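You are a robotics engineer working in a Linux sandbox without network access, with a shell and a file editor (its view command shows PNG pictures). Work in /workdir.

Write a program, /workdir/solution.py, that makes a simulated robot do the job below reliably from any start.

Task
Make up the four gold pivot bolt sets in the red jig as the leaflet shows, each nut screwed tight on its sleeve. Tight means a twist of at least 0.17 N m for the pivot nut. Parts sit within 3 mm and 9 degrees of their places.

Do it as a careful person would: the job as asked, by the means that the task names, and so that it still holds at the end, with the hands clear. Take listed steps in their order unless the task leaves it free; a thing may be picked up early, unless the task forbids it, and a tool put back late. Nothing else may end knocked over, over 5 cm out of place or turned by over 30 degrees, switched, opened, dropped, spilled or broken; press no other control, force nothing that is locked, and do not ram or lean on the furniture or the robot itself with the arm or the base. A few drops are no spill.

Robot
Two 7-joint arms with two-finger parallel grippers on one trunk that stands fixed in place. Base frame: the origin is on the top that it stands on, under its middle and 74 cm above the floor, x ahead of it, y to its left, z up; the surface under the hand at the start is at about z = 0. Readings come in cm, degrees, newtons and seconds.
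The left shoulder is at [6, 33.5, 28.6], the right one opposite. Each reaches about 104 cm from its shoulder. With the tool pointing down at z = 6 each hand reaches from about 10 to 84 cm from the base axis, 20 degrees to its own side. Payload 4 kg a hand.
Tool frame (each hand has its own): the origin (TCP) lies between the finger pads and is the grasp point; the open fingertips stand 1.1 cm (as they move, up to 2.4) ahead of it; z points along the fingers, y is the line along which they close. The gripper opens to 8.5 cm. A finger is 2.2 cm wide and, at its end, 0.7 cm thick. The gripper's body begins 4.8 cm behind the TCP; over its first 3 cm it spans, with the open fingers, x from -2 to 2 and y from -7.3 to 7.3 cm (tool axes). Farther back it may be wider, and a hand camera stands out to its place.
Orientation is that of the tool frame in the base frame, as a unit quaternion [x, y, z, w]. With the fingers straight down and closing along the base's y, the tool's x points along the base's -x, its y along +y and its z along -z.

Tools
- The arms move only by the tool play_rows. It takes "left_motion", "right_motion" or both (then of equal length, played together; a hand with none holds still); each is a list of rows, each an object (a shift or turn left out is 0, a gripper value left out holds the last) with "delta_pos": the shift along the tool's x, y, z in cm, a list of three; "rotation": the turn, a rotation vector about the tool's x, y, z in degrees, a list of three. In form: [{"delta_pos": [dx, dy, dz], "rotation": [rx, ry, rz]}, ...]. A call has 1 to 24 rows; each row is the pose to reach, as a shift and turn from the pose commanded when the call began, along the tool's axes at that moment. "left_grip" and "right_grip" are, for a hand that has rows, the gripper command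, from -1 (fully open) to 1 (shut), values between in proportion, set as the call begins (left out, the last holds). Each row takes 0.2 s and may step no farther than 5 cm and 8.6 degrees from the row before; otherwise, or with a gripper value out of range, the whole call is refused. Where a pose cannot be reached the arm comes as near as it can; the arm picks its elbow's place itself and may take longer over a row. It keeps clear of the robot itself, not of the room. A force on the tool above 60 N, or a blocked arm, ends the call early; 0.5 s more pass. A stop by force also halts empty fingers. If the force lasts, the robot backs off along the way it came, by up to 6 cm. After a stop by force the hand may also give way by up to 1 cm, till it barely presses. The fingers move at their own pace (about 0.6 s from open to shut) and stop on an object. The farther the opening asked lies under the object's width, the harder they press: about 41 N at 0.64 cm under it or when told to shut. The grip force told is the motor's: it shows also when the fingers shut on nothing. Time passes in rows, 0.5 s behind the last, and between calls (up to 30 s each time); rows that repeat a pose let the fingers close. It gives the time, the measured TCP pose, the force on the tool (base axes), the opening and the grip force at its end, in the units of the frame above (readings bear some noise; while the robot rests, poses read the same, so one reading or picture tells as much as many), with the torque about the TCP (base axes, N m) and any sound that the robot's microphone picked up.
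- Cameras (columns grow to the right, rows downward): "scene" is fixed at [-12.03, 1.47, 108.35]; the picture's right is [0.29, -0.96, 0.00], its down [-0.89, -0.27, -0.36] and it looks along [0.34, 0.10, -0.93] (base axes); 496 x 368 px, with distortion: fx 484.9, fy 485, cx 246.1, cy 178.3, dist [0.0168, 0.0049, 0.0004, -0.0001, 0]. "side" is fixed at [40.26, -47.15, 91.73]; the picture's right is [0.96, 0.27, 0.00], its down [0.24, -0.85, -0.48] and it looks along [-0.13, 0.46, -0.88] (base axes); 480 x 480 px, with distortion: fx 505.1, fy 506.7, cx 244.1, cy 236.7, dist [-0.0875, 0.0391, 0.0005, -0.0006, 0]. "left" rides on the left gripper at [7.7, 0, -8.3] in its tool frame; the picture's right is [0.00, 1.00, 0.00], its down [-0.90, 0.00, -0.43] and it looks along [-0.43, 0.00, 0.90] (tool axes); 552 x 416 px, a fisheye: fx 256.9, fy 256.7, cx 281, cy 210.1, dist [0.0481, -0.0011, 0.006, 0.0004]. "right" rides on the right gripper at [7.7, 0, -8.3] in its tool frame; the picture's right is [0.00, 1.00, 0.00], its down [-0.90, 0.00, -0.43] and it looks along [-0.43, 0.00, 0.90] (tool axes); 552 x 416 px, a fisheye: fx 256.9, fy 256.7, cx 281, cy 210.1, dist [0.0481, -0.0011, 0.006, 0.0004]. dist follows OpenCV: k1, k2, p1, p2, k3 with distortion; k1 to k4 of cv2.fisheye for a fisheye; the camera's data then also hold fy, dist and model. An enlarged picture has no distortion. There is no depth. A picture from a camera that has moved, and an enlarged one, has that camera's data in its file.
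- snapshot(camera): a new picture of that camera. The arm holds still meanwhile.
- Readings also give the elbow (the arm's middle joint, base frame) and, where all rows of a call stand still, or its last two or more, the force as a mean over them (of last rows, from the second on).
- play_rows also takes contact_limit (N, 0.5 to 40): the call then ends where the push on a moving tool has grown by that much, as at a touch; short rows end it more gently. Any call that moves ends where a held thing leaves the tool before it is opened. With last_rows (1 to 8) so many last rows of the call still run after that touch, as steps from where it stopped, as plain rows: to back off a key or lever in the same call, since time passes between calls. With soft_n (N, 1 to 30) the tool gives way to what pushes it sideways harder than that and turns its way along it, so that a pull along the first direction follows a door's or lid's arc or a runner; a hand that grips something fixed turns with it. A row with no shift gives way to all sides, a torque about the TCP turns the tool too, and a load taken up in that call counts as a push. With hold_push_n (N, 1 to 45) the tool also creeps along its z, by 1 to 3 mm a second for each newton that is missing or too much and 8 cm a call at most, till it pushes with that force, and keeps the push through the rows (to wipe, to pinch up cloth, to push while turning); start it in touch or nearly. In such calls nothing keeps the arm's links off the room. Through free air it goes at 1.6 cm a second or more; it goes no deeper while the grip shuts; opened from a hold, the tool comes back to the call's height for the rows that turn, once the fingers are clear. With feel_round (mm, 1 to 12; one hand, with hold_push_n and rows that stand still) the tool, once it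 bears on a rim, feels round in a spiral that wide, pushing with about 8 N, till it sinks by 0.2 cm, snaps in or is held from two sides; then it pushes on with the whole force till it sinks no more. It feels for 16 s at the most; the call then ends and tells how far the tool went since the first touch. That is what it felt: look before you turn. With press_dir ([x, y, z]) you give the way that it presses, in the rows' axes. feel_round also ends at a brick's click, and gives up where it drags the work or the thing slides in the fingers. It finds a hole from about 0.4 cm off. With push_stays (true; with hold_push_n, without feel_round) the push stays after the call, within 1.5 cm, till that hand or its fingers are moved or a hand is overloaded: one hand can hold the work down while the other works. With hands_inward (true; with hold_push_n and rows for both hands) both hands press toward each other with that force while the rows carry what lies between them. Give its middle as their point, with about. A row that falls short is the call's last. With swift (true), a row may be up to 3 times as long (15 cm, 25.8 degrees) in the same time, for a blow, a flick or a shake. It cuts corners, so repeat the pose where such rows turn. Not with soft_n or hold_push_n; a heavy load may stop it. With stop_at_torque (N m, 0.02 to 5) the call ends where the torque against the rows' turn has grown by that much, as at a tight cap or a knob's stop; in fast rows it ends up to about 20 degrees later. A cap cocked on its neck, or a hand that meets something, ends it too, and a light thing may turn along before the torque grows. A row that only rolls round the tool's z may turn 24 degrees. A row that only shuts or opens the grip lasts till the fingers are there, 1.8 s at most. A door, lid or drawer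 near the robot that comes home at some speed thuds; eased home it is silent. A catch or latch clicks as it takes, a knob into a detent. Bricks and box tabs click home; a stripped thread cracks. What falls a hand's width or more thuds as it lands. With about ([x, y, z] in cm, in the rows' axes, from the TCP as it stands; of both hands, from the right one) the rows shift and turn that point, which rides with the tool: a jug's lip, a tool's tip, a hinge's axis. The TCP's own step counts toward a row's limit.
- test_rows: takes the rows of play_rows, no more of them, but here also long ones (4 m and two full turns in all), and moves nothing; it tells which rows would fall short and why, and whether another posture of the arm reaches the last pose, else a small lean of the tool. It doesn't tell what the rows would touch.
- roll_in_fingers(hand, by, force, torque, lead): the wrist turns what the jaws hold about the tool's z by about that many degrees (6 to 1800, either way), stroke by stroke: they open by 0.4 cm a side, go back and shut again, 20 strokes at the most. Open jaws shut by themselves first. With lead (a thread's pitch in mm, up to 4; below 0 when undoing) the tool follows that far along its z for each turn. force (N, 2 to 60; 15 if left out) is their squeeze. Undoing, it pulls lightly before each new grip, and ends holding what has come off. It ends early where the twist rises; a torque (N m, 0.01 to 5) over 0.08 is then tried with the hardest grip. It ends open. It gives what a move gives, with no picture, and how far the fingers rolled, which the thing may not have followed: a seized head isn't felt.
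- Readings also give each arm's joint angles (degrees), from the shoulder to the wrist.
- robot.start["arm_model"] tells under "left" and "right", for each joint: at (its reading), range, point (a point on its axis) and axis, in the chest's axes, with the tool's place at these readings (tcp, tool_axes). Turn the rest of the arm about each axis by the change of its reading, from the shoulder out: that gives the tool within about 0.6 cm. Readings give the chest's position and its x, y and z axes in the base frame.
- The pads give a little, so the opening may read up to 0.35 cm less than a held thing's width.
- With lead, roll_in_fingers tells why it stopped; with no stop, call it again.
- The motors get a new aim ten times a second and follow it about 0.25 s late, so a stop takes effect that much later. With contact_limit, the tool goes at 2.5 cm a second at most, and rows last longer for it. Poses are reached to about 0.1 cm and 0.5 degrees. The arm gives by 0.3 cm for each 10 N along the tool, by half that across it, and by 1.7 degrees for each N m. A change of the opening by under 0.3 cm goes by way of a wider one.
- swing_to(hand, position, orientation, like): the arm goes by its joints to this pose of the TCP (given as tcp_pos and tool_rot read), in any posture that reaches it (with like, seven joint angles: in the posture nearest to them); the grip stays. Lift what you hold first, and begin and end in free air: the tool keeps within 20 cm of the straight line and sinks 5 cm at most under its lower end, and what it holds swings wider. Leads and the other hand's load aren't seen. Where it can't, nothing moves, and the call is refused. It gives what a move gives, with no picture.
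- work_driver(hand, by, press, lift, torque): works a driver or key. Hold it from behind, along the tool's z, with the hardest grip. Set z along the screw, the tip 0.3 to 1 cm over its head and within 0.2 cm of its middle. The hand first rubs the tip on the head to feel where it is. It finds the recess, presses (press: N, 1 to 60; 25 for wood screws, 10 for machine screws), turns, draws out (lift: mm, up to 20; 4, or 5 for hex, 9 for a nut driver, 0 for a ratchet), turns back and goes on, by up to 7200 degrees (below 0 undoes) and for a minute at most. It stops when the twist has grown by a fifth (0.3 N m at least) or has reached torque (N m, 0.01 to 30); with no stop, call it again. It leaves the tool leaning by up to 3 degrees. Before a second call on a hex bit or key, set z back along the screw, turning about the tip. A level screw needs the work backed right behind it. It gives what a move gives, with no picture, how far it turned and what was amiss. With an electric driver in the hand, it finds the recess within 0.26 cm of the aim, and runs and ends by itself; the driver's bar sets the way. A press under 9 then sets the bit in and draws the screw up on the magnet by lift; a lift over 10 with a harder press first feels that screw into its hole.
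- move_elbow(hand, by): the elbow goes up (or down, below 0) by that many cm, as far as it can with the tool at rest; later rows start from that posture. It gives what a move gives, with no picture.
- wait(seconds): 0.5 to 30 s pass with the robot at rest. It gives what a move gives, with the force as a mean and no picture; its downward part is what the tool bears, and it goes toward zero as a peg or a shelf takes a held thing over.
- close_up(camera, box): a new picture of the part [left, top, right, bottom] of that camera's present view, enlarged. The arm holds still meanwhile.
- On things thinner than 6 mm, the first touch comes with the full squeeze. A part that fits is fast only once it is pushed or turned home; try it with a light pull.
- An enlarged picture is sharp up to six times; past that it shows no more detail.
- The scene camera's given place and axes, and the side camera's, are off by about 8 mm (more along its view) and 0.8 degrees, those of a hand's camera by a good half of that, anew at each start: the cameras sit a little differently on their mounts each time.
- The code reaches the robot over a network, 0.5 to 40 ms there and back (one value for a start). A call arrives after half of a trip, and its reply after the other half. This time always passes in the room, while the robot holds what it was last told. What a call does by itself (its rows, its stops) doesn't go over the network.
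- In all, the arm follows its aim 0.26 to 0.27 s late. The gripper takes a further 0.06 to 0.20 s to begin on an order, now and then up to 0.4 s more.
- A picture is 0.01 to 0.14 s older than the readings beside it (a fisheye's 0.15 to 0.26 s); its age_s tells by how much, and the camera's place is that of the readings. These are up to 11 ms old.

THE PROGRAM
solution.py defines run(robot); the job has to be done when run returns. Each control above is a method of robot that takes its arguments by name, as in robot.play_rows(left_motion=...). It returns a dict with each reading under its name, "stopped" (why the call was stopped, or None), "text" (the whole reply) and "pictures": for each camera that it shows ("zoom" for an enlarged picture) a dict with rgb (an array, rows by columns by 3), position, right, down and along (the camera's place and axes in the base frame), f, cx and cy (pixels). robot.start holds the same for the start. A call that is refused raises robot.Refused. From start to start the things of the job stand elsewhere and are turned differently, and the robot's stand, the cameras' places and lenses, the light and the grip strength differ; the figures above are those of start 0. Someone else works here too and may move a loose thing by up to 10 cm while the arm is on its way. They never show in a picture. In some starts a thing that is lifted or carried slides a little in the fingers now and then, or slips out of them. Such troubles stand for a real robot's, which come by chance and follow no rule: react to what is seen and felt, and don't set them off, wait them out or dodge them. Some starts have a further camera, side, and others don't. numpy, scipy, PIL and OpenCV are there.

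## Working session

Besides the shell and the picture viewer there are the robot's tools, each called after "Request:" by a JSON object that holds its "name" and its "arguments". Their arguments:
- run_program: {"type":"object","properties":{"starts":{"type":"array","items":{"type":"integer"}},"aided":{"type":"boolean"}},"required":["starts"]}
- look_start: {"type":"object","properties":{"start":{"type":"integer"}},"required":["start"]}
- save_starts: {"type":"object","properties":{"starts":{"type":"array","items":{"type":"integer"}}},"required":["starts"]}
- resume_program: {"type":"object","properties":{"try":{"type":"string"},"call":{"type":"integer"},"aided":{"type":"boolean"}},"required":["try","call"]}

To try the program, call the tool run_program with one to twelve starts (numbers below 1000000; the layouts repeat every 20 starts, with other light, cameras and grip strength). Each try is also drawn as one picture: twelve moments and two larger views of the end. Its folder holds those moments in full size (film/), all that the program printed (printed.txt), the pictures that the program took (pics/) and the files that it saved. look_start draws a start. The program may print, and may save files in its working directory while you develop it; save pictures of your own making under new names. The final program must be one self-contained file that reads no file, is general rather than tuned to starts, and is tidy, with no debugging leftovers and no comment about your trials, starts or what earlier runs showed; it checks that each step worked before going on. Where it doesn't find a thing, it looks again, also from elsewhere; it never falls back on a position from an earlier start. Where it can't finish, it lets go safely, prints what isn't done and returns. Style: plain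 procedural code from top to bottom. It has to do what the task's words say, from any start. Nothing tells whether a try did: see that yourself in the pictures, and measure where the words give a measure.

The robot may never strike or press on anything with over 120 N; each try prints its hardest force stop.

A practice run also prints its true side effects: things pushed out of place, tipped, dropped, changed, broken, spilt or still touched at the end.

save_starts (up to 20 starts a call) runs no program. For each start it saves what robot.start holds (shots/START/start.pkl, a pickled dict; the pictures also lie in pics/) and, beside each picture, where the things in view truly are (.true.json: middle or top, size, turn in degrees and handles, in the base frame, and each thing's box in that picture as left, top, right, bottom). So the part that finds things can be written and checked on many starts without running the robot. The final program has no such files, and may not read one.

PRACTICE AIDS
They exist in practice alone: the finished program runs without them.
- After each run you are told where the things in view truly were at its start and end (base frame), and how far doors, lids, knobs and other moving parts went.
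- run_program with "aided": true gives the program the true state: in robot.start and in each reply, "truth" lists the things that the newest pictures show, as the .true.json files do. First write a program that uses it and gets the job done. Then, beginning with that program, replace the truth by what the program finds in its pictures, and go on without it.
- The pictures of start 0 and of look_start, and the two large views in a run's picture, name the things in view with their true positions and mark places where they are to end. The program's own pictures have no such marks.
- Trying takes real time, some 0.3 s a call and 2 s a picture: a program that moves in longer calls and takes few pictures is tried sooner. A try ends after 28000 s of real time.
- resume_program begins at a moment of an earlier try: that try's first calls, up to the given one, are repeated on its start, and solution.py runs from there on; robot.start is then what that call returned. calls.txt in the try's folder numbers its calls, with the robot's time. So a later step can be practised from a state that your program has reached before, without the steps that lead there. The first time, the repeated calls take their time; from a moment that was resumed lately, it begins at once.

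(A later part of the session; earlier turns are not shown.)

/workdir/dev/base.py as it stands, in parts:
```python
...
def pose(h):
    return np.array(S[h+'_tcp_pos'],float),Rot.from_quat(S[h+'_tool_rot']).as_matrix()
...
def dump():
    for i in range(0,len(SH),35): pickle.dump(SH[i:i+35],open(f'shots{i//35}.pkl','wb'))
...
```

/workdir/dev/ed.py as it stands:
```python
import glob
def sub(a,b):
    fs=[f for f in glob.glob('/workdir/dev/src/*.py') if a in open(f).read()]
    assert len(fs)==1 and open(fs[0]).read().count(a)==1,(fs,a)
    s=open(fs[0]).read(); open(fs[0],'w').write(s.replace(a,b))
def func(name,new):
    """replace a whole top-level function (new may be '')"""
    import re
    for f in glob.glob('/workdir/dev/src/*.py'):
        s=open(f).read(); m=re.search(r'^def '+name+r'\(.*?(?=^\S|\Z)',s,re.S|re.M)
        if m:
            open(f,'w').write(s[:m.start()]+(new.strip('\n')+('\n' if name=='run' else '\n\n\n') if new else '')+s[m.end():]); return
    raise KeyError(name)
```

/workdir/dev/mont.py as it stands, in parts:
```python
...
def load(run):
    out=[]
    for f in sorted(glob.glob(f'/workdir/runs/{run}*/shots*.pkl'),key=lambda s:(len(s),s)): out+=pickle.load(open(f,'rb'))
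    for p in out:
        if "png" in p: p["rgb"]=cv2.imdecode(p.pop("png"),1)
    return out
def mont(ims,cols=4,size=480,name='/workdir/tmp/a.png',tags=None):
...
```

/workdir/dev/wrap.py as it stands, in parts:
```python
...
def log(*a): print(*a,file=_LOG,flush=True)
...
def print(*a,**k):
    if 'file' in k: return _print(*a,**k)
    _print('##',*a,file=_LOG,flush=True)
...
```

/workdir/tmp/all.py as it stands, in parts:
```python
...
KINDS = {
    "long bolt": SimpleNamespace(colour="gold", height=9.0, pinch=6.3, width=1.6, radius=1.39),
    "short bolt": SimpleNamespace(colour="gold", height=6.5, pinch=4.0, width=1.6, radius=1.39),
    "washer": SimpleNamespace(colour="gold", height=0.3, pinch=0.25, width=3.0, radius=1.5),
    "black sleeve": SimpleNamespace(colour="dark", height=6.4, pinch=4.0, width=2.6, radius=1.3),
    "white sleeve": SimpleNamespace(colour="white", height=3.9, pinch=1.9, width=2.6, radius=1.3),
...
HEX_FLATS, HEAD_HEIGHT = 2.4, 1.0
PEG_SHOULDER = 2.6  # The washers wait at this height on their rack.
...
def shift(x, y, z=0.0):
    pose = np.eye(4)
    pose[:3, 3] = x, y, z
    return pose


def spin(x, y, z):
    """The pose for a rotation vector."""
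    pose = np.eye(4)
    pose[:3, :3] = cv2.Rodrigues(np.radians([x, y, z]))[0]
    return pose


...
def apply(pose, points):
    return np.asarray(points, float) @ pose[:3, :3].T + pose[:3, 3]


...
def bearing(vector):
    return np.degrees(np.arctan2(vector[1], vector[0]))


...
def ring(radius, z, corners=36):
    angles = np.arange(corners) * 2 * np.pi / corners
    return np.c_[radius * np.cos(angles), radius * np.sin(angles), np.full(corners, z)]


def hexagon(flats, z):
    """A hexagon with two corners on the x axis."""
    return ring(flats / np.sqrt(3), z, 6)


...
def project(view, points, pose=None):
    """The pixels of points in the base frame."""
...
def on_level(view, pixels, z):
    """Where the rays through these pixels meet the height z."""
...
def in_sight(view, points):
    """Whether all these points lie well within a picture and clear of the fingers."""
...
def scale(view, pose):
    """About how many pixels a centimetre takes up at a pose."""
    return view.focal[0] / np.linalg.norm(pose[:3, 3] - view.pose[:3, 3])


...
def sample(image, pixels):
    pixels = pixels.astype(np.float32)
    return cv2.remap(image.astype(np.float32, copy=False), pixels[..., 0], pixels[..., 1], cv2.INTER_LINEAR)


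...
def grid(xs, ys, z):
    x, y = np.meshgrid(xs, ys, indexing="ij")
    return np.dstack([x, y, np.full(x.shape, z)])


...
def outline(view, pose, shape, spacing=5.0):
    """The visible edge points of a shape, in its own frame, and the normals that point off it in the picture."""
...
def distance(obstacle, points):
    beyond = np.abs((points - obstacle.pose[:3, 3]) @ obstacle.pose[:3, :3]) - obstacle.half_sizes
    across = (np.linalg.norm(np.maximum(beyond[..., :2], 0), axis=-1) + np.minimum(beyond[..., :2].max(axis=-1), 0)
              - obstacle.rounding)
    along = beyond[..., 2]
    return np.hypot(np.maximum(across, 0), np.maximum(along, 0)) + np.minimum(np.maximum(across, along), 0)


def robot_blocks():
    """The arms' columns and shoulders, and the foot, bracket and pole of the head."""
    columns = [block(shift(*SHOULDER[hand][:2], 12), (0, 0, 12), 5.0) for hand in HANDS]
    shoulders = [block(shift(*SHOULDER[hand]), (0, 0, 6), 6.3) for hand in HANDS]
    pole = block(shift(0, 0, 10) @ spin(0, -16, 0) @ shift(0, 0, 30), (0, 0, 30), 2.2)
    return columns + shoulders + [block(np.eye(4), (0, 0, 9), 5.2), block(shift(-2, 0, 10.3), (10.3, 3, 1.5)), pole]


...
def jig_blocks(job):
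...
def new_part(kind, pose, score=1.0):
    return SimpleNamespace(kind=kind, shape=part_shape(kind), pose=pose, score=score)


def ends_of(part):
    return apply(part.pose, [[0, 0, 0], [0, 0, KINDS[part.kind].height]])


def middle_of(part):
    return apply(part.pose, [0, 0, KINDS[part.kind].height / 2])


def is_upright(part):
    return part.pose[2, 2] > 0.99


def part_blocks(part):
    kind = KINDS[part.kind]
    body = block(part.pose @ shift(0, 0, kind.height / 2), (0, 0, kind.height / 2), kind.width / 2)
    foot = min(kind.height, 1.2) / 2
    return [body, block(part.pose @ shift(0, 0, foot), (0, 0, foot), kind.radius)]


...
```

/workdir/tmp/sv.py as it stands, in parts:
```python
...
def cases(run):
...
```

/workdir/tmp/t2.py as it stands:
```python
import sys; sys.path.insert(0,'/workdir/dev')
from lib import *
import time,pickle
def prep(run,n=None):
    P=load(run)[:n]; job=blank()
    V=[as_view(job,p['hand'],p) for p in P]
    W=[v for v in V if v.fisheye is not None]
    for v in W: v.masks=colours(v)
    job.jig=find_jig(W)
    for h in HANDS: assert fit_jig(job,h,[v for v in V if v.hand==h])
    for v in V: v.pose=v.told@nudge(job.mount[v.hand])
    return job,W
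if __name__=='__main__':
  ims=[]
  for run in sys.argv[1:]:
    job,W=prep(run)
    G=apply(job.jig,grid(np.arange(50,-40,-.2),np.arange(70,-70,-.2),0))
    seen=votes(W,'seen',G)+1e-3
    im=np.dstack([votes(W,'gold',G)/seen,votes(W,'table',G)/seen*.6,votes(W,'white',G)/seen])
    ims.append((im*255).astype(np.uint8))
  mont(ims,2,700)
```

View /workdir/tmp/a.png

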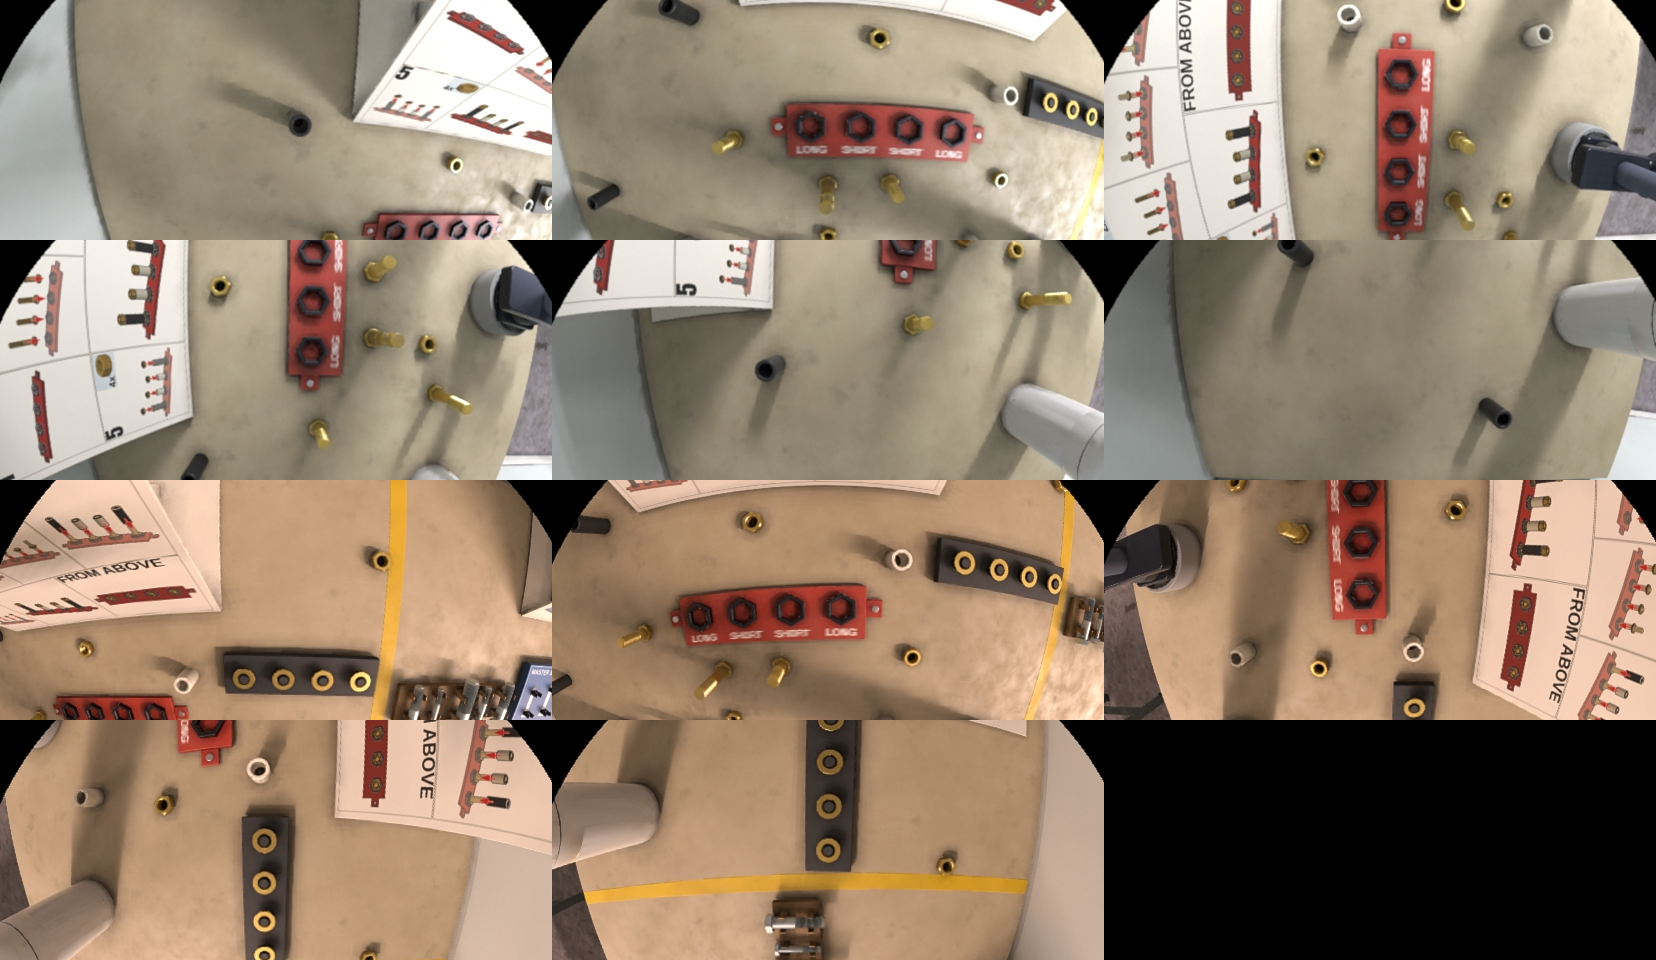

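```bash
cd /workdir/tmp && cat falls.py; python3 falls.py 010; python3 falls.py 009; ../dev/ev 010 150 | grep -E "==|thud|left the" | head -60
```

```text
import sys,glob,pickle,numpy as np,os
for d in sorted(glob.glob(f'/workdir/runs/{sys.argv[1]}_*')):
    seen=None; print('==',os.path.basename(d)); known=[]
    for g in sorted(glob.glob(d+'/shots*.pkl'),key=lambda s:(len(s),s)):
        for p in pickle.load(open(g,'rb')):
            if 'look_from' not in p['tag']: continue
            for t in p['truth'] or []:
                z=t['centre'][2]; n=t['name']
                normal={'long':(4.5,5.3),'short':(3.3,3.2,4.1,4.0),'black':(3.2,5.3),'white':(1.9,2.0,4.0),'washer':(2.8,2.7,1.9,2.0),'nut':(9.1,6.6)}[[w for w in n.split() if w!='pivot'][0]]
                key=(n,round(t['centre'][0]),round(t['centre'][1]))
                if any(k[0]==n and np.linalg.norm(np.subtract(k[1],t['centre']))<.5 for k in known): continue
                known.append((n,t['centre']))
                if p['call']>150 and not (z in normal[-2:] and z not in(4.5,3.2)): print('  ',p['call'],{k:v for k,v in t.items() if k in('name','centre','size','foot_top_z','yaw','tilt')})
== 010_start21
   720 {'name': 'pivot nut', 'centre': [41.6, 15.1, 1.2], 'size': [2.4, 2.8, 1.3], 'yaw': 46.0, 'tilt': 90, 'foot_top_z': [0.0, 2.4]}
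== 010_start23
   238 {'name': 'short pivot bolt', 'centre': [26.7, 30.2, 1.0], 'size': [2.4, 2.8, 6.5], 'yaw': -73.0, 'tilt': 94, 'foot_top_z': [-1.0, 3.1]}
   687 {'name': 'pivot nut', 'centre': [20.5, -7.0, 0.7], 'size': [2.4, 2.8, 1.3], 'yaw': -92.0, 'tilt': 0, 'foot_top_z': [0.0, 1.3]}
   936 {'name': 'pivot nut', 'centre': [40.2, -21.4, 2.2], 'size': [2.4, 2.8, 1.3], 'yaw': -66.0, 'tilt': 0, 'foot_top_z': [1.5, 2.8]}
== 010_start24
   346 {'name': 'long pivot bolt', 'centre': [20.3, 1.9, 1.0], 'size': [2.4, 2.8, 9.0], 'yaw': 159.0, 'tilt': 93, 'foot_top_z': [-1.0, 3.1]}
   627 {'name': 'black sleeve', 'centre': [34.2, -10.6, 4.6], 'size': [2.6, 2.6, 6.4], 'yaw': 12.0, 'tilt': 26, 'foot_top_z': [1.1, 8.2]}
   773 {'name': 'black sleeve', 'centre': [43.5, -9.9, 1.3], 'size': [2.6, 2.6, 6.4], 'yaw': -17.0, 'tilt': 90, 'foot_top_z': [-0.4, 3.0]}
== 010_start26
   775 {'name': 'pivot nut', 'centre': [15.6, -40.6, 1.2], 'size': [2.4, 2.8, 1.3], 'yaw': -71.0, 'tilt': 90, 'foot_top_z': [0.0, 2.4]}
   881 {'name': 'pivot nut', 'centre': [16.5, -33.0, 0.7], 'size': [2.4, 2.8, 1.3], 'yaw': -56.0, 'tilt': 0, 'foot_top_z': [0.0, 1.3]}
== 010_start27
== 010_start28
== 009_start20
   174 {'name': 'short pivot bolt', 'centre': [39.0, -0.6, 3.3], 'size': [2.4, 2.8, 6.5], 'yaw': -9.0, 'tilt': 0, 'foot_top_z': [0.0, 6.5]}
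   550 {'name': 'pivot nut', 'centre': [18.2, -0.3, 0.7], 'size': [2.4, 2.8, 1.3], 'yaw': -167.0, 'tilt': 0, 'foot_top_z': [0.0, 1.3]}
   623 {'name': 'pivot nut', 'centre': [29.0, 14.3, 7.5], 'size': [2.4, 2.8, 1.3], 'yaw': 10.0, 'tilt': 0, 'foot_top_z': [6.8, 8.1]}
   712 {'name': 'pivot nut', 'centre': [40.0, -0.1, 0.7], 'size': [2.4, 2.8, 1.3], 'yaw': 165.0, 'tilt': 0, 'foot_top_z': [0.0, 1.3]}
== 009_start22
   163 {'name': 'long pivot bolt', 'centre': [18.5, 18.8, 1.0], 'size': [2.4, 2.8, 9.0], 'yaw': 26.0, 'tilt': 93, 'foot_top_z': [-0.4, 2.5]}
   271 {'name': 'long pivot bolt', 'centre': [40.0, 2.0, 4.5], 'size': [2.4, 2.8, 9.0], 'yaw': 87.0, 'tilt': 0, 'foot_top_z': [0.0, 9.0]}
   566 {'name': 'pivot nut', 'centre': [50.8, -54.1, 0.7], 'size': [2.4, 2.8, 1.3], 'yaw': 60.0, 'tilt': 0, 'foot_top_z': [0.0, 1.3]}
== 009_start25
== 009_start36
   313 {'name': 'white sleeve', 'centre': [19.2, -32.5, 1.9], 'size': [2.6, 2.6, 3.9], 'yaw': -166.0, 'tilt': 0, 'foot_top_z': [0.0, 3.9]}
   725 {'name': 'pivot nut', 'centre': [29.0, 15.9, 9.9], 'size': [2.4, 2.8, 1.3], 'yaw': 104.0, 'tilt': 0, 'foot_top_z': [9.2, 10.5]}
   816 {'name': 'pivot nut', 'centre': [40.2, 0.1, 0.7], 'size': [2.4, 2.8, 1.3], 'yaw': 180.0, 'tilt': 0, 'foot_top_z': [0.0, 1.3]}
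   816 {'name': 'pivot nut', 'centre': [16.0, 0.1, 0.7], 'size': [2.4, 2.8, 1.3], 'yaw': -105.0, 'tilt': 0, 'foot_top_z': [0.0, 1.3]}
== 010_start21
916:707 travel/swing R swing_to hand=right t 1163.9 [28.96, -2.31, 14.14] stopped (right hand): the held thing left the tool
== 010_start23
129:119 travel/rise R  motion=6 t 220.9 [42.96, 4.99, 19.61] stopped in row 6 (right hand): the held thing left the tool
272:225 travel/rise L  motion=6 t 377.9 [32.28, 32.44, 17.29] stopped in row 6 (left hand): the held thing left the tool
881:677 travel/swing L swing_to hand=left t 1108.0 [28.81, -11.41, 14.17] heard: thud stopped (left hand): the held thing left the tool
1174:926 travel/swing R swing_to hand=right t 1561.8 [33.91, -19.48, 16.14] heard: thud stopped (right hand): the held thing left the tool
== 010_start24
132:122 travel/swing L swing_to hand=left t 228.6 [33.79, -14.02, 19.67] heard: thud, thud stopped (left hand): the held thing left the tool
244:205 travel/rise R  motion=6 t 369.7 [43.59, -14.65, 17.2] stopped in row 6 (right hand): the held thing left the tool
416:333 set_down/rise L  motion=6 t 561.6 [16.04, 4.76, 14.63] stopped in row 6 (left hand): the held thing left the tool
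== 010_start26
969:760 set_down/rise L  motion=6 t 1257.8 [17.9, -38.98, 14.45] heard: thud
975:762 travel/swing L swing_to hand=left t 1259.8 [17.9, -38.98, 14.38] stopped (left hand): the held thing left the tool
1113:871 set_down/rise R  motion=6 t 1431.4 [16.35, -40.16, 14.14] stopped in row 6 (right hand): the held thing left the tool
== 010_start27
== 010_start28
```

```bash
cd /workdir/tmp && ls ../runs/010_start23 | grep -v fit_ | head -20; ls ../runs/010_start23/film; cat > v2.py <<'E'
from sv import *
S.log=lambda *a:0
ims=[]
for run,n,c in (('010_start23',1,(48.3,11.7,1)),('010_start24',3,(20.3,1.9,1)),('010_start24',-1,(43.5,-9.9,1.3))):
    C=list(zip(range(n+1 if n>=0 else 99),cases(run)))[-1][1] if n>=0 else None
    if C is None:
        for C in cases(run): pass
    job,W,L=C
    print([(t['kind'],t['centre'],t['tilt'],t['yaw']) for t in L if np.linalg.norm(np.subtract(t['centre'],c))<8], job.leaflet[1].pose[:3,3],bearing(job.leaflet[1].pose[:,0]))
    vs=sorted([v for v in W if in_sight(v,np.array(c))],key=lambda v:np.linalg.norm(v.pose[:3,3]-c))[:4]
    for v in (vs*4)[:4]:
        r=60;u=project(v,np.array(c)).round().astype(int)
        ims.append(np.pad(v.rgb,((r,r),(r,r),(0,0)))[u[1]:u[1]+2*r,u[0]:u[0]+2*r].astype(np.uint8))
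mont(ims,4,360)
E
python3 v2.py
```

```text
calls.txt
film
film.png
log.txt
pics
printed.txt
shots0.pkl
shots1.pkl
shots2.pkl
shots3.pkl
shots4.pkl
shots5.pkl
shots6.pkl
solution.py
00_0s.png
01_64s.png
02_119s.png
03_207s.png
04_334s.png
05_463s.png
06_702s.png
07_924s.png
08_1140s.png
09_1404s.png
10_1640s.png
11_1929s.png
[('long bolt', [48.2, 11.6, 1.0], 93, -6.0)] [59.88  -1.628  0.   ] 2.3553446306890735
[('long bolt', [20.3, 1.9, 1.0], 93, 159.0), ('black sleeve', [27.9, 1.9, 3.2], 0, 49.0), ('nut', [23.2, -0.3, 0.7], 0, 0.0)] [59.425 -0.3    0.   ] -0.955909133092369
[('black sleeve', [43.5, -9.9, 1.3], 90, -17.0)] [59.425 -0.3    0.   ] -0.955909133092369
```

View /workdir/tmp/a.png

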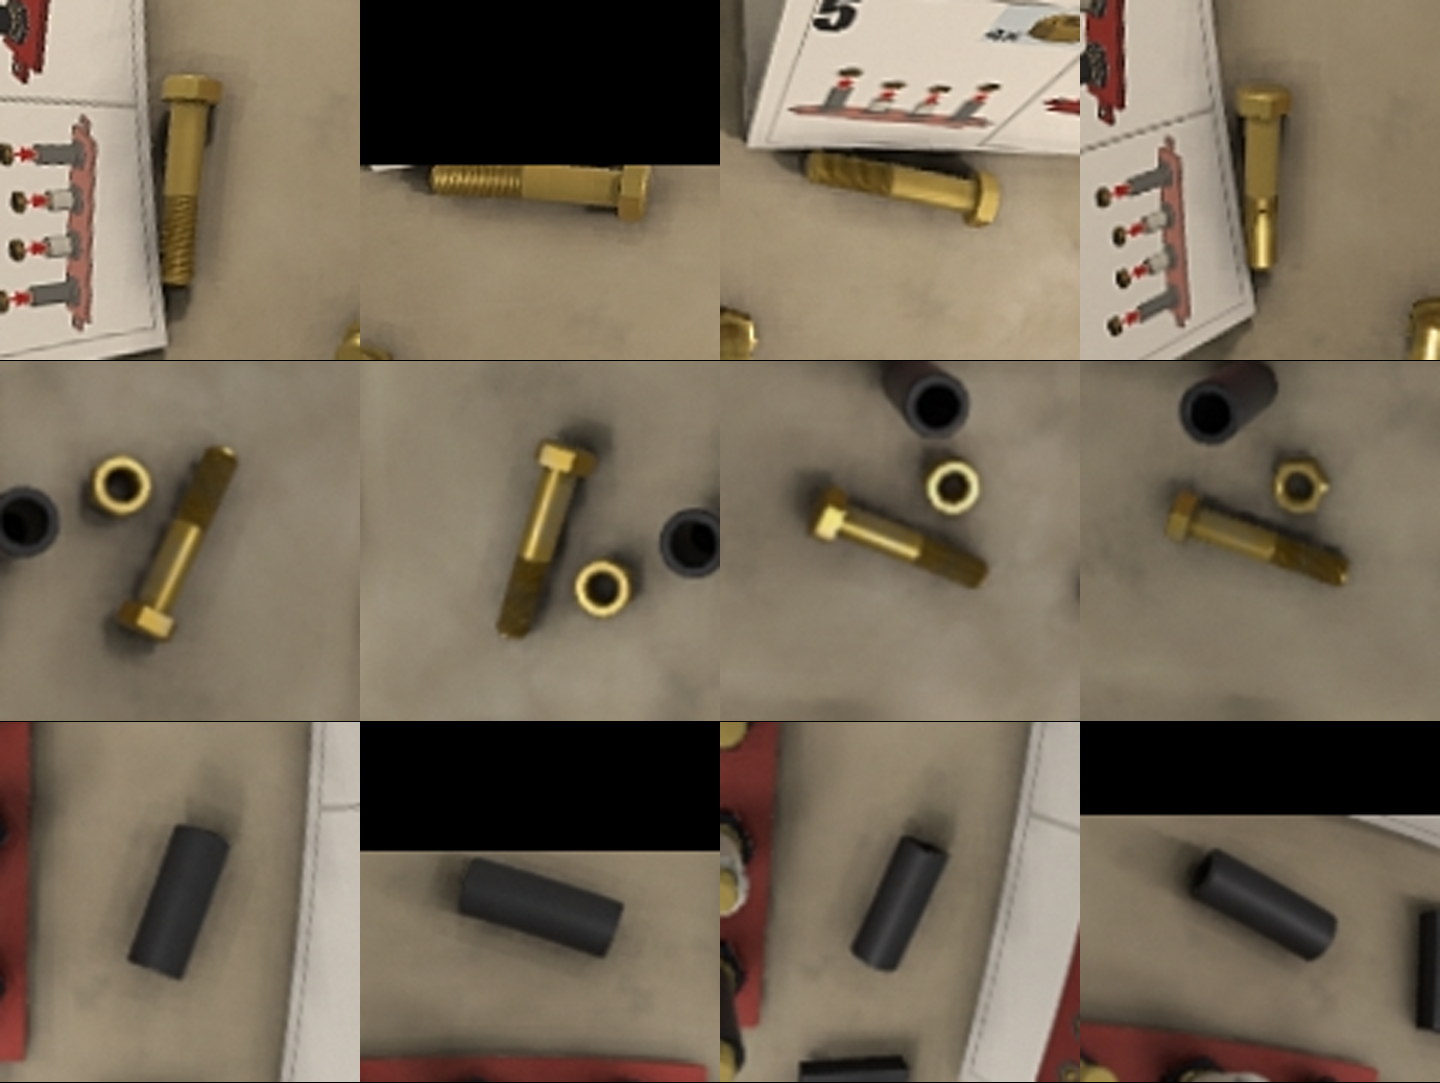

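```bash
cd /workdir && cp -r dev/src dev/src_v2
cd dev && python3 - <<'E'
from ed import *
func('part_shape','''
def part_shape(kind):
    """A part as convex solids, see-through bores and further rims on its top."""
    height, radius = KINDS[kind].height, KINDS[kind].width / 2
    if "bolt" in kind:
        head = np.vstack([hexagon(HEX_FLATS, 0.1), hexagon(HEX_FLATS, HEAD_HEIGHT), ring(1.15, 0)])
        shank = np.vstack([ring(radius, HEAD_HEIGHT), ring(radius, height - 0.16), ring(radius - 0.16, height)])
        return SimpleNamespace(solids=[head, shank], bores=[], rims=[ring(radius - 0.16, height)])
    if kind == "nut":
        body = np.vstack([hexagon(HEX_FLATS, 0.14), hexagon(HEX_FLATS, height - 0.14), ring(1.15, 0),
                          ring(1.15, height)])
        return SimpleNamespace(solids=[body], bores=[(ring(0.7, height - 0.2), ring(0.7, 0.2))], rims=[])
    if kind == "washer":
        body = np.vstack([ring(radius, 0.04), ring(radius, height - 0.04)])
        return SimpleNamespace(solids=[body], bores=[(ring(0.85, height - 0.04), ring(0.85, 0.04))], rims=[])
    body = np.vstack([ring(radius - 0.1, 0), ring(radius, 0.1), ring(radius, height - 0.1), ring(radius - 0.1, height)])
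    return SimpleNamespace(solids=[body], bores=[], rims=[ring(0.835, height - 0.09)])
''')
E
cd ../tmp && cat > d1.py <<'E'
from sv import *
S.log=lambda *a:0
CELL=0.15
XS,YS=np.arange(-6,64,CELL),np.arange(-66,70,CELL)
EPS=float(os.environ.get('EPS',.03))
def level_map(views,z):
    points=grid(XS[::6],YS[::6],z); fine=grid(np.arange(len(XS))/6,np.arange(len(YS))/6,0)[...,1::-1]
    total=0;weights=0
    for v in views:
        pixels=sample(project(v,points),fine)
        rays=v.pose[:3,3]-points
        w=sample(v.masks['seen'],pixels)*sample((rays[...,2]/np.linalg.norm(rays,axis=2))**4,fine)
        im=sample(np.log(cv2.GaussianBlur(v.rgb,(0,0),.6)+20),pixels)
        dx,dy=cv2.Sobel(im,-1,0,1,scale=.125),cv2.Sobel(im,-1,1,0,scale=.125)
        a,b,c=(cv2.transform(k,np.ones((1,3))/3) for k in (dx*dx,dy*dy,dx*dy))
        n=a+b+EPS**2
        total=total+w[...,None]*np.dstack([(a-b)/n,2*c/n]+[sample(v.masks[k],pixels) for k in('gold','dark','white')]); weights=weights+w
    return total/np.maximum(weights,.8)[...,None],weights
if __name__=='__main__':
    job,W,L=next(cases(sys.argv[1])); ims=[]
    for z in (1.3,3.9,6.4):
        t=time.time();M,w=level_map(W,z);print(time.time()-t)
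        hsv=np.dstack([np.arctan2(M[...,1],M[...,0])%(2*np.pi)*90/np.pi,np.full(w.shape,255),np.hypot(M[...,0],M[...,1])*255]).astype(np.uint8)
        ims+=[cv2.cvtColor(hsv,cv2.COLOR_HSV2RGB)[::-1,::-1],(M[::-1,::-1,2:]*255).astype(np.uint8)]
    mont(ims,2,900)
E
python3 d1.py 010_start21
```

```text
0.53810715675354
0.5052242279052734
0.5769238471984863
```

View /workdir/tmp/a.png

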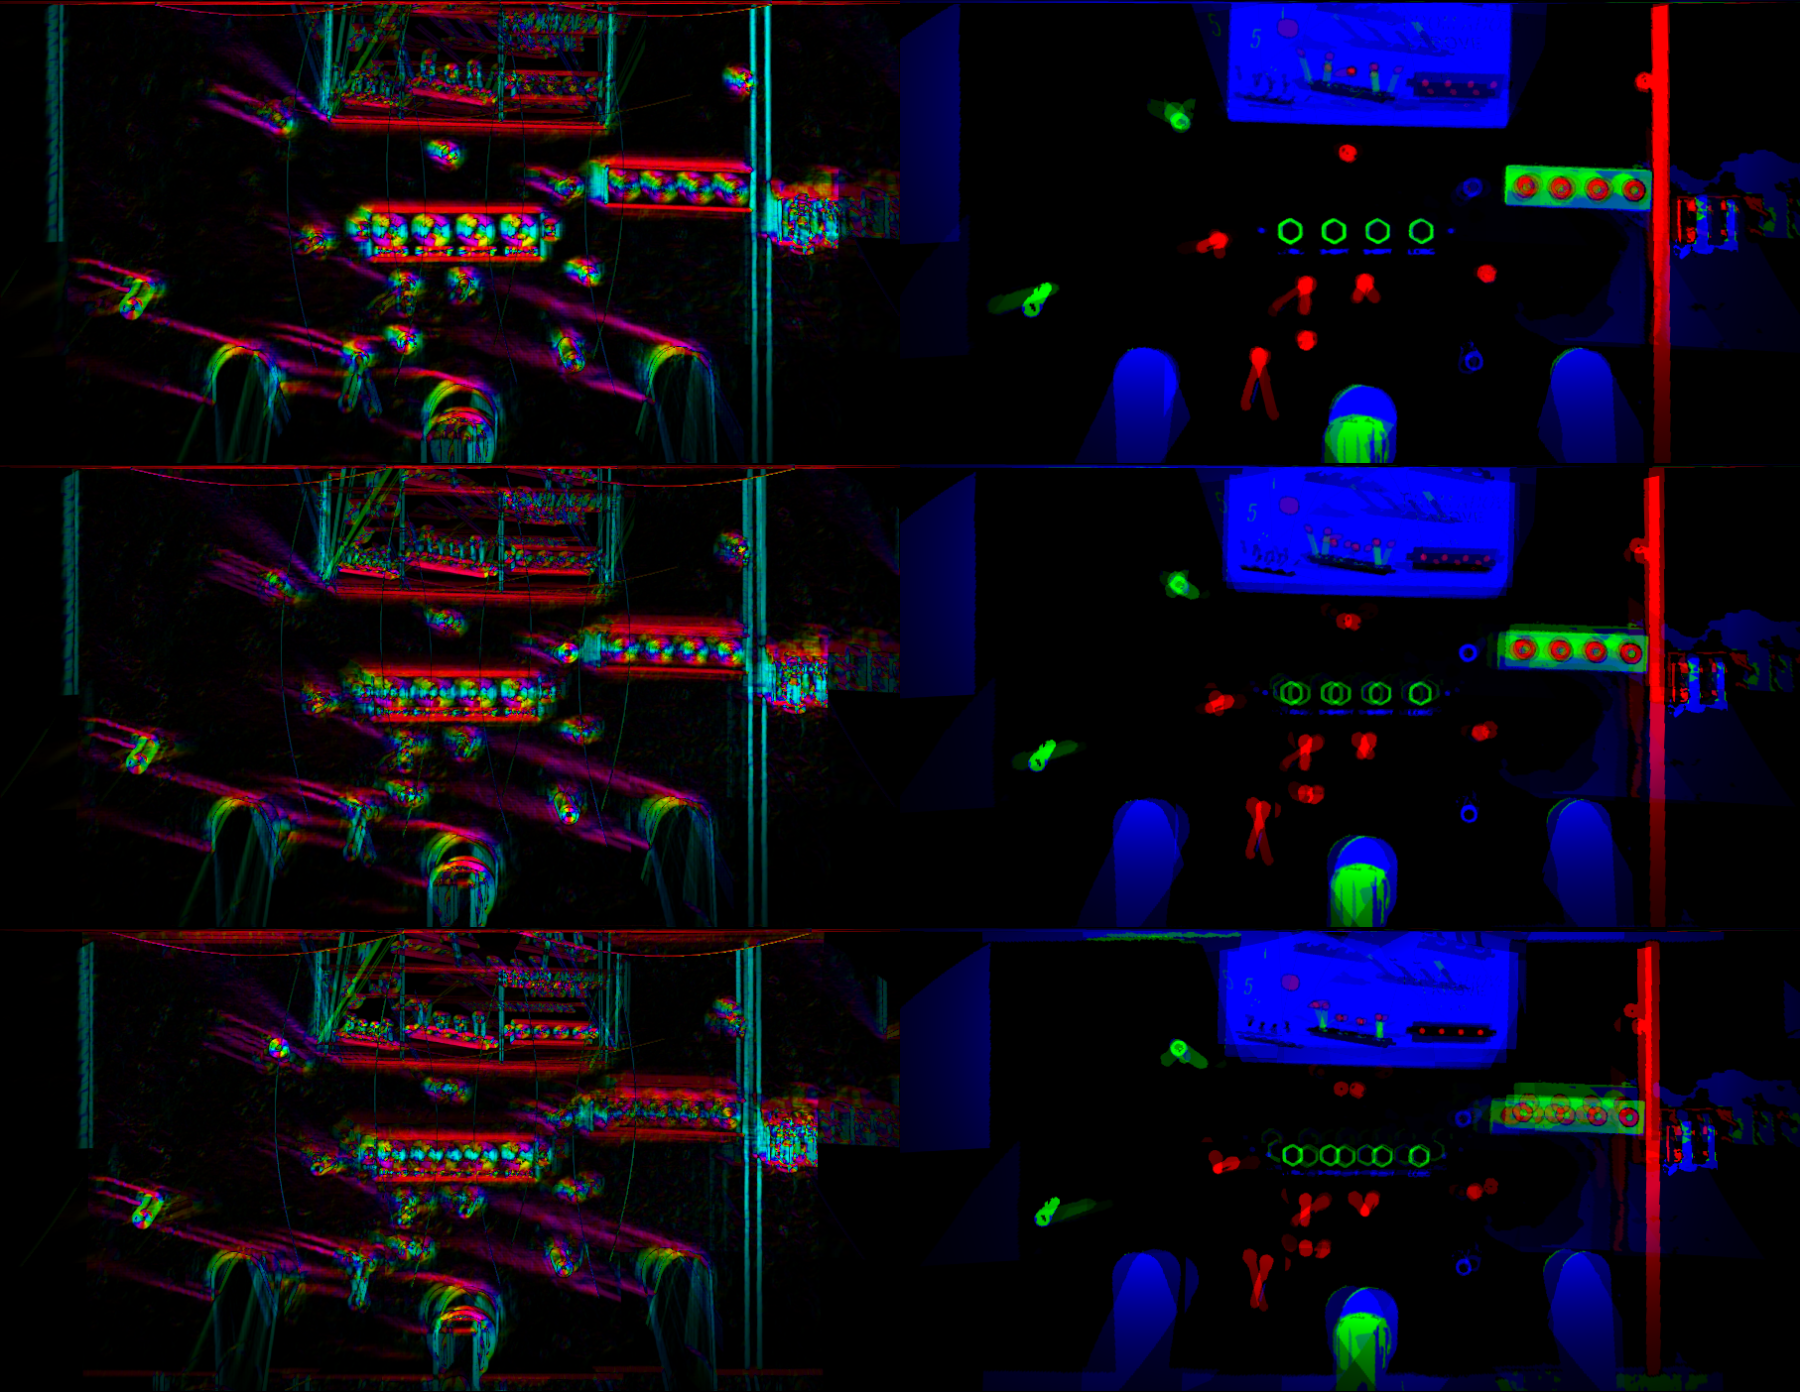

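```bash
cd /workdir/tmp && cat > d2.py <<'E'
from sv import *
S.log=lambda *a:0
env=lambda k,d:float(os.environ.get(k,d))
CELL=0.15; COLOURS=('gold','dark','white')
EPS=env('EPS',.06)
def traits(rgb,masks):
    shade=np.log(cv2.GaussianBlur(rgb,(0,0),.6)+20)
    du,dv=cv2.Sobel(shade,-1,1,0,scale=.125),cv2.Sobel(shade,-1,0,1,scale=.125)
    uu,vv,uv=(cv2.transform(k,np.ones((1,3))/3) for k in (du*du,dv*dv,du*dv))
    n=uu+vv+EPS**2
    return np.dstack([(uu-vv)/n,2*uv/n]+masks)
def features(T,colour,pixels,normals,size):
    c=2+COLOURS.index(colour); n=normals[:,None]
    at=sample(T[:2],pixels) if 0 else None
    e=sample(T[0],pixels)*(n[...,0]**2-n[...,1]**2)+sample(T[1],pixels)*2*n[...,0]*n[...,1]
    return e.mean(axis=0),sample(T[c],pixels-.22*size*n).mean(axis=0),sample(T[c],pixels+.5*size*n).mean(axis=0)
PLAN=SimpleNamespace(pose=shift(29,2,1e4)@spin(180,0,0),focal=np.full(2,1e4/CELL),centre=np.array([235,450]),fisheye=None,rgb=np.zeros((900,470)))
COARSE=np.dstack(np.meshgrid(np.arange(0,470,5)+2,np.arange(0,900,5)+2))
def level_map(views,z):
    points=on_level(PLAN,COARSE,z)
    total=0;weights=0
    for v in views:
        pixels=cv2.resize(project(v,points),None,fx=5,fy=5)
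        rays=v.pose[:3,3]-points
        w=sample(v.masks['seen'],pixels)*cv2.resize((rays[...,2]/np.linalg.norm(rays,axis=2))**2,None,fx=5,fy=5).astype(np.float32)
        total=total+w[...,None]*traits(sample(v.rgb,pixels),[sample(v.masks[k],pixels) for k in COLOURS]); weights=weights+w
    return np.ascontiguousarray((total/np.maximum(weights,1.2)[...,None]).transpose(2,0,1))
def rests(kind):
    """pose, level"""
    h=KINDS[kind].height
    out=[(np.eye(4),h)]
    if kind=='washer': return out+[(shift(0,0,f),f+h) for f in (.9,1.6,PEG_SHOULDER)]
    if kind=='nut': out+=[(shift(0,0,f),f+h) for f in (.8,1.5)]
    droop = np.degrees(0.4 / (h - HEAD_HEIGHT)) if "bolt" in kind else 0
    fallen = shift(-h / 2, 0, 1.25) @ spin(0, 90 + droop, 0) @ spin(0, 0, 30)
    for f in (0,.8,1.5):
        for turn in (range(0,360,8) if 'bolt' in kind else range(0,180,12)):
            out.append((shift(0,0,f)@spin(0,0,turn)@fallen,f+1.3))
    return out
LEVELS=np.array([.3,1.25,2.,2.85,3.9,6.45,9.])
def candidates(job,views):
    maps={z:level_map(views,z) for z in LEVELS}
    ground=on_level(PLAN,COARSE,0); up=lambda m:cv2.resize(m,None,fx=5,fy=5)
    free=up(np.min([distance(o,ground) for o in job.walls+job.leaflet+robot_blocks()],axis=0))>.3
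    raised=up(np.min([distance(o,ground) for o in job.racks+jig_blocks(job)],axis=0))<1
    out=[]
    for kind in KINDS:
        col=KINDS[kind].colour; shape=part_shape(kind); poses=rests(kind)
        best=np.zeros((2,)+free.shape); which=np.zeros(best.shape,int); cellsat={}
        for k,(pose,level) in enumerate(poses):
            z=LEVELS[np.abs(LEVELS-level).argmin()]; high=k>0 and 1.5<z or kind=='washer' and k>0
            if (z,high) not in cellsat:
                m=cv2.blur(maps[z][2+COLOURS.index(col)],(17,17))*free*(raised if high else 1)
                cellsat[z,high]=np.argwhere(m>.2)[:30000]
            cells=cellsat[z,high]
            if not len(cells): continue
            points,normals=outline(PLAN,shift(29,2)@pose,shape,2.)
            P=apply(shift(29,2)@pose,points)
            keep=np.abs(P[:,2]-level)<1.6
            if 'sleeve' in kind:
                if k==0: normals[np.linalg.norm(points[:,:2],axis=1)<1]*=-1
            pix=(project(PLAN,P)-PLAN.centre)[keep].astype(np.float32)
            e,i,o=features(maps[z],col,pix[:,None]+cells[:,::-1].astype(np.float32),normals[keep].astype(np.float32),1/CELL)
            s=.6*e+.4*i-.2*o; g=int(pose[2,2]<.9)
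            b=s>best[g][tuple(cells.T)]; best[g][tuple(cells[b].T)]=s[b]; which[g][tuple(cells[b].T)]=k
        for g in (0,1):
            peaks=np.argwhere((best[g]==ndimage.maximum_filter(best[g],15))&(best[g]>.2))
            for v,u in sorted(peaks,key=lambda p:-best[g][tuple(p)])[:14]:
                out.append(new_part(kind,shift(*on_level(PLAN,[u,v],0))@poses[which[g][v,u]][0],best[g][v,u]))
    return out
def exact(views,p):
    F=[]
    for v in views:
        if not in_sight(v,apply(p.pose,np.vstack(p.shape.solids))): continue
        size=scale(v,p.pose)
        points,normals=outline(v,p.pose,p.shape,1.5)
        if len(points)<10: continue
        if 'sleeve' in p.kind: normals[np.linalg.norm(points[:,:2],axis=1)<1]*=-1
        ray=v.pose[:3,3]-p.pose[:3,3]
        F.append([float(x[0]) for x in features(v.traits,KINDS[p.kind].colour,project(v,apply(p.pose,points))[:,None],normals,size)]+[(ray[2]/np.linalg.norm(ray))**2])
    return np.array(F)
if __name__=='__main__':
    R=[]
    for run in sys.argv[1:]:
        for n,(job,W,L) in zip(range(int(env('N',3))),cases(run)):
            t0=time.time(); C=candidates(job,W); t1=time.time()
            for v in W: v.traits=np.ascontiguousarray(traits(v.rgb,[v.masks[k] for k in COLOURS]).transpose(2,0,1),np.float32)
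            for p in C: p.F=exact(W,p)
            print(run,n,len(C),round(t1-t0),round(time.time()-t1),flush=True)
            R.append((run,n,job,C,L))
    pickle.dump(R,open(os.environ.get('OUT','d2.pkl'),'wb'))
E
(OUT=d2a.pkl N=4 python3 d2.py 010_start21 010_start23 010_start24 010_start27 009_start25 > a.log 2>&1 &  OUT=d2b.pkl N=4 python3 d2.py 010_start26 010_start28 009_start20 009_start22 009_start36 > b.log 2>&1; wait); cat a.log b.log
```

```text
010_start21 0 149 12 0
010_start21 1 146 12 1
010_start21 2 153 11 1
010_start21 3 149 11 1
010_start23 0 144 12 1
010_start23 1 143 14 1
010_start23 2 141 16 1
010_start23 3 140 14 1
010_start24 0 150 11 0
010_start24 1 146 14 1
010_start24 2 151 14 1
010_start24 3 150 14 1
010_start27 0 148 13 1
010_start27 1 152 13 1
010_start27 2 147 12 1
010_start27 3 142 12 0
009_start25 0 152 12 1
009_start25 1 154 10 1
009_start25 2 151 8 0
009_start25 3 154 8 1
010_start26 0 149 11 0
010_start26 1 140 11 1
010_start26 2 148 11 1
010_start26 3 149 10 0
010_start28 0 149 10 1
010_start28 1 141 13 1
010_start28 2 147 10 1
009_start20 0 154 15 1
009_start20 1 154 14 1
009_start20 2 143 10 1
009_start20 3 148 11 1
009_start22 0 150 13 1
009_start22 1 149 12 1
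009_start22 2 143 12 1
009_start22 3 147 13 1
009_start36 0 151 13 1
009_start36 1 143 12 1
009_start36 2 147 11 1
009_start36 3 148 11 1
```

```bash
cd /workdir/tmp && cat > d3.py <<'E'
from d2 import *
R=pickle.load(open('d2a.pkl','rb'))+pickle.load(open('d2b.pkl','rb'))
def feats(p):
    if not len(p.F): return np.zeros(3)
    w=p.F[:,3]; return (p.F[:,:3]*w[:,None]).sum(0)/max(w.sum(),1.2)
def sc(p): return feats(p)@[env('WE',.6),env('WI',.4),-env('WO',.2)]*env('WX',.5)+p.score*(1-env('WX',.5))
def gap(p,q): return min(distance(b,np.linspace(*ends_of(p),9)).min() for b in part_blocks(q))
T={};F={};Cm={}
for run,n,job,C,L in R:
    good=[]
    for t in L:
        c=[p for p in C if p.kind==t['kind'] and is_upright(p)==(t.get('tilt',0)%180<20) and np.linalg.norm(middle_of(p)-t['centre'])<.9]
        if not c: print('NONE',run,n,t['kind'],t['centre'],t.get('tilt')); continue
        p=max(c,key=sc); good.append(p); T.setdefault((p.kind,is_upright(p)),[]).append((round(sc(p),2),round(p.score,2),feats(p).round(2),len(p.F),run[-2:],n,middle_of(p).round()))
    for p in C:
        if any(p is g for g in good): continue
        if any(gap(p,q)<.5 for q in sum(job.stacks,[])): continue
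        o=[g for g in good if gap(p,g)<.5]
        if o:
            g=max(o,key=sc); Cm.setdefault((g.kind,is_upright(g)),[]).append((round(sc(g)-sc(p),2),p.kind,is_upright(p),run[-2:],n,middle_of(p).round()))
        else: F.setdefault((p.kind,is_upright(p)),[]).append((round(sc(p),2),round(p.score,2),feats(p).round(2),len(p.F),run[-2:],n,middle_of(p).round()))
for k in sorted(set(T)|set(F)):
    print('==',k,len(T.get(k,[])),np.median([t[0] for t in T.get(k,[[0]])]))
    for t in sorted(T.get(k,[]),key=lambda t:t[0])[:2]: print('   T',*t)
    for t in sorted(F.get(k,[]),key=lambda t:-t[0])[:2]: print('   F',*t)
    for t in sorted(Cm.get(k,[]),key=lambda t:t[0])[:2]: print('   C',*t)
E
python3 d3.py
```

```text
NONE 010_start23 0 white sleeve [22.2, -21.6, 1.9] 0
NONE 010_start23 0 white sleeve [25.6, -14.5, 1.9] 0
NONE 010_start23 1 white sleeve [22.2, -21.6, 1.9] 0
NONE 010_start23 2 white sleeve [22.2, -21.6, 1.9] 0
NONE 010_start23 2 white sleeve [25.6, -14.5, 1.9] 0
NONE 010_start23 3 white sleeve [22.2, -21.6, 1.9] 0
NONE 010_start24 0 white sleeve [21.8, -40.0, 1.9] 0
NONE 010_start24 1 white sleeve [21.8, -40.0, 1.9] 0
NONE 010_start24 2 white sleeve [24.1, -11.8, 1.9] 0
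NONE 010_start24 2 white sleeve [21.8, -40.0, 1.9] 0
NONE 010_start24 3 white sleeve [21.8, -40.0, 1.9] 0
NONE 010_start27 0 white sleeve [16.5, -40.6, 1.9] 0
NONE 010_start27 1 white sleeve [16.5, -40.6, 1.9] 0
NONE 010_start27 2 white sleeve [16.5, -40.6, 1.9] 0
NONE 010_start27 3 white sleeve [16.5, -40.6, 1.9] 0
NONE 009_start25 0 white sleeve [29.6, -38.7, 1.9] 0
NONE 009_start25 0 white sleeve [35.1, -43.4, 1.9] 0
NONE 009_start25 1 white sleeve [29.6, -38.7, 1.9] 0
NONE 009_start25 1 white sleeve [35.1, -43.4, 1.9] 0
NONE 009_start25 2 white sleeve [29.6, -38.7, 1.9] 0
NONE 009_start25 3 white sleeve [29.6, -38.7, 1.9] 0
NONE 010_start26 0 white sleeve [23.6, -19.0, 1.9] 0
NONE 009_start36 2 white sleeve [14.3, -34.8, 1.9] 0
NONE 009_start36 2 white sleeve [19.2, -32.5, 1.9] 0
== ('black sleeve', False) 0 0.0
   F 0.46 0.49 [0.34 0.81 0.51] 6 25 2 [ 31. -10.   1.]
   F 0.46 0.49 [0.32 0.83 0.52] 4 28 2 [ 36. -22.   1.]
== ('black sleeve', True) 56 0.695
   T 0.52 0.49 [0.68 0.47 0.2 ] 2 21 1 [20. 48.  3.]
   T 0.6 0.55 [0.8  0.51 0.17] 2 21 0 [20. 48.  3.]
   F 0.33 0.32 [0.35 0.38 0.1 ] 6 24 0 [34.  6.  3.]
   F 0.33 0.32 [0.34 0.4  0.14] 6 24 3 [34.  6.  3.]
   C 0.31 black sleeve False 21 1 [19. 50.  1.]
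   C 0.32 black sleeve False 21 3 [19. 49.  1.]
== ('long bolt', False) 7 0.64
   T 0.61 0.6 [0.52 0.82 0.06] 5 23 1 [48. 12.  1.]
   T 0.61 0.59 [0.53 0.83 0.05] 3 23 3 [48. 12.  1.]
   F 0.48 0.44 [0.33 0.96 0.31] 2 24 2 [ 52. -50.   1.]
   F 0.47 0.44 [0.31 0.96 0.37] 2 23 3 [ 57. -45.   1.]
   C 0.06 nut False 23 3 [48. 11.  1.]
   C 0.07 nut False 23 1 [48. 11.  1.]
== ('long bolt', True) 25 0.55
   T 0.37 0.46 [0.2  0.4  0.02] 1 21 0 [10. 16.  4.]
   T 0.47 0.45 [0.35 0.71 0.05] 4 20 1 [26. 35.  4.]
   F 0.41 0.58 [0.2  0.32 0.1 ] 3 23 0 [ 16. -13.   4.]
   F 0.41 0.57 [0.22 0.36 0.09] 3 24 2 [21. -9.  4.]
   C -0.14 nut False 21 0 [10. 16.  1.]
   C -0.06 washer True 21 0 [ 9. 16.  0.]
== ('nut', False) 2 0.41000000000000003
   T 0.4 0.48 [0.3  0.39 0.08] 4 26 3 [ 16. -40.   1.]
   T 0.42 0.51 [0.33 0.36 0.07] 4 26 2 [ 16. -40.   1.]
   F 0.42 0.44 [0.19 1.   0.61] 3 20 1 [ 63. -35.   1.]
   F 0.42 0.41 [0.25 1.   0.6 ] 2 20 2 [ 50. -35.   1.]
   C 0.04 nut True 26 3 [ 16. -40.   1.]
   C 0.06 nut True 26 2 [ 16. -40.   1.]
== ('nut', True) 143 0.59
   T 0.41 0.4 [0.38 0.6  0.18] 3 23 2 [ 15. -38.   1.]
   T 0.43 0.47 [0.42 0.45 0.21] 4 36 1 [ 21. -15.   1.]
   F 0.36 0.36 [0.16 0.94 0.53] 3 25 1 [ 61. -40.   1.]
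   F 0.34 0.36 [0.13 0.89 0.57] 2 25 0 [ 60. -40.   1.]
   C -0.01 washer True 27 2 [ 46. -47.   0.]
   C -0.01 washer True 28 1 [17. -4.  0.]
== ('short bolt', False) 1 0.62
   T 0.62 0.59 [0.49 0.92 0.06] 3 23 2 [27. 30.  1.]
   F 0.44 0.42 [0.3  0.95 0.48] 2 26 0 [ 61. -50.   1.]
   F 0.43 0.4 [0.27 0.96 0.43] 2 23 3 [ 57. -45.   1.]
   C 0.12 nut False 23 2 [25. 30.  1.]
   C 0.14 nut False 23 2 [28. 31.  1.]
== ('short bolt', True) 30 0.55
   T 0.47 0.41 [0.37 0.82 0.07] 2 36 0 [21. 56.  3.]
   T 0.5 0.49 [0.29 0.85 0.06] 4 21 0 [28. 22.  3.]
   F 0.43 0.6 [0.23 0.38 0.15] 3 23 0 [ 14. -14.   3.]
   F 0.42 0.59 [0.23 0.39 0.14] 3 23 3 [ 14. -14.   3.]
   C -0.02 nut False 24 2 [17. -1.  1.]
   C 0.04 nut False 24 0 [17. -1.  1.]
== ('washer', True) 81 0.89
   T 0.68 0.68 [0.88 0.4  0.  ] 3 22 1 [ 28. -42.   3.]
   T 0.72 0.72 [0.9  0.44 0.02] 3 22 1 [ 30. -37.   3.]
   F 0.4 0.4 [0.21 0.92 0.51] 3 25 1 [ 61. -40.   0.]
   F 0.38 0.4 [0.18 0.9  0.51] 2 25 3 [ 61. -40.   0.]
   C 0.15 nut True 21 0 [ 35. -41.   2.]
   C 0.18 nut True 22 0 [ 28. -42.   2.]
== ('white sleeve', False) 0 0.0
   F 0.47 0.52 [0.41 0.57 0.27] 2 27 3 [ 31. -46.   1.]
   F 0.45 0.52 [0.31 0.76 0.49] 3 27 2 [ 31. -46.   1.]
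== ('white sleeve', True) 36 0.75
   T 0.55 0.68 [0.42 0.44 0.08] 3 36 3 [ 14. -35.   2.]
   T 0.57 0.68 [0.44 0.53 0.  ] 2 21 1 [ 11. -16.   2.]
   F 0.29 0.26 [0.15 1.   0.89] 2 22 2 [-0. 31.  2.]
   F 0.27 0.29 [0.09 0.75 0.57] 3 20 2 [-5. -4.  2.]
   C 0.29 short bolt True 36 3 [ 16. -35.   3.]
   C 0.35 white sleeve False 36 0 [ 13. -36.   1.]
```

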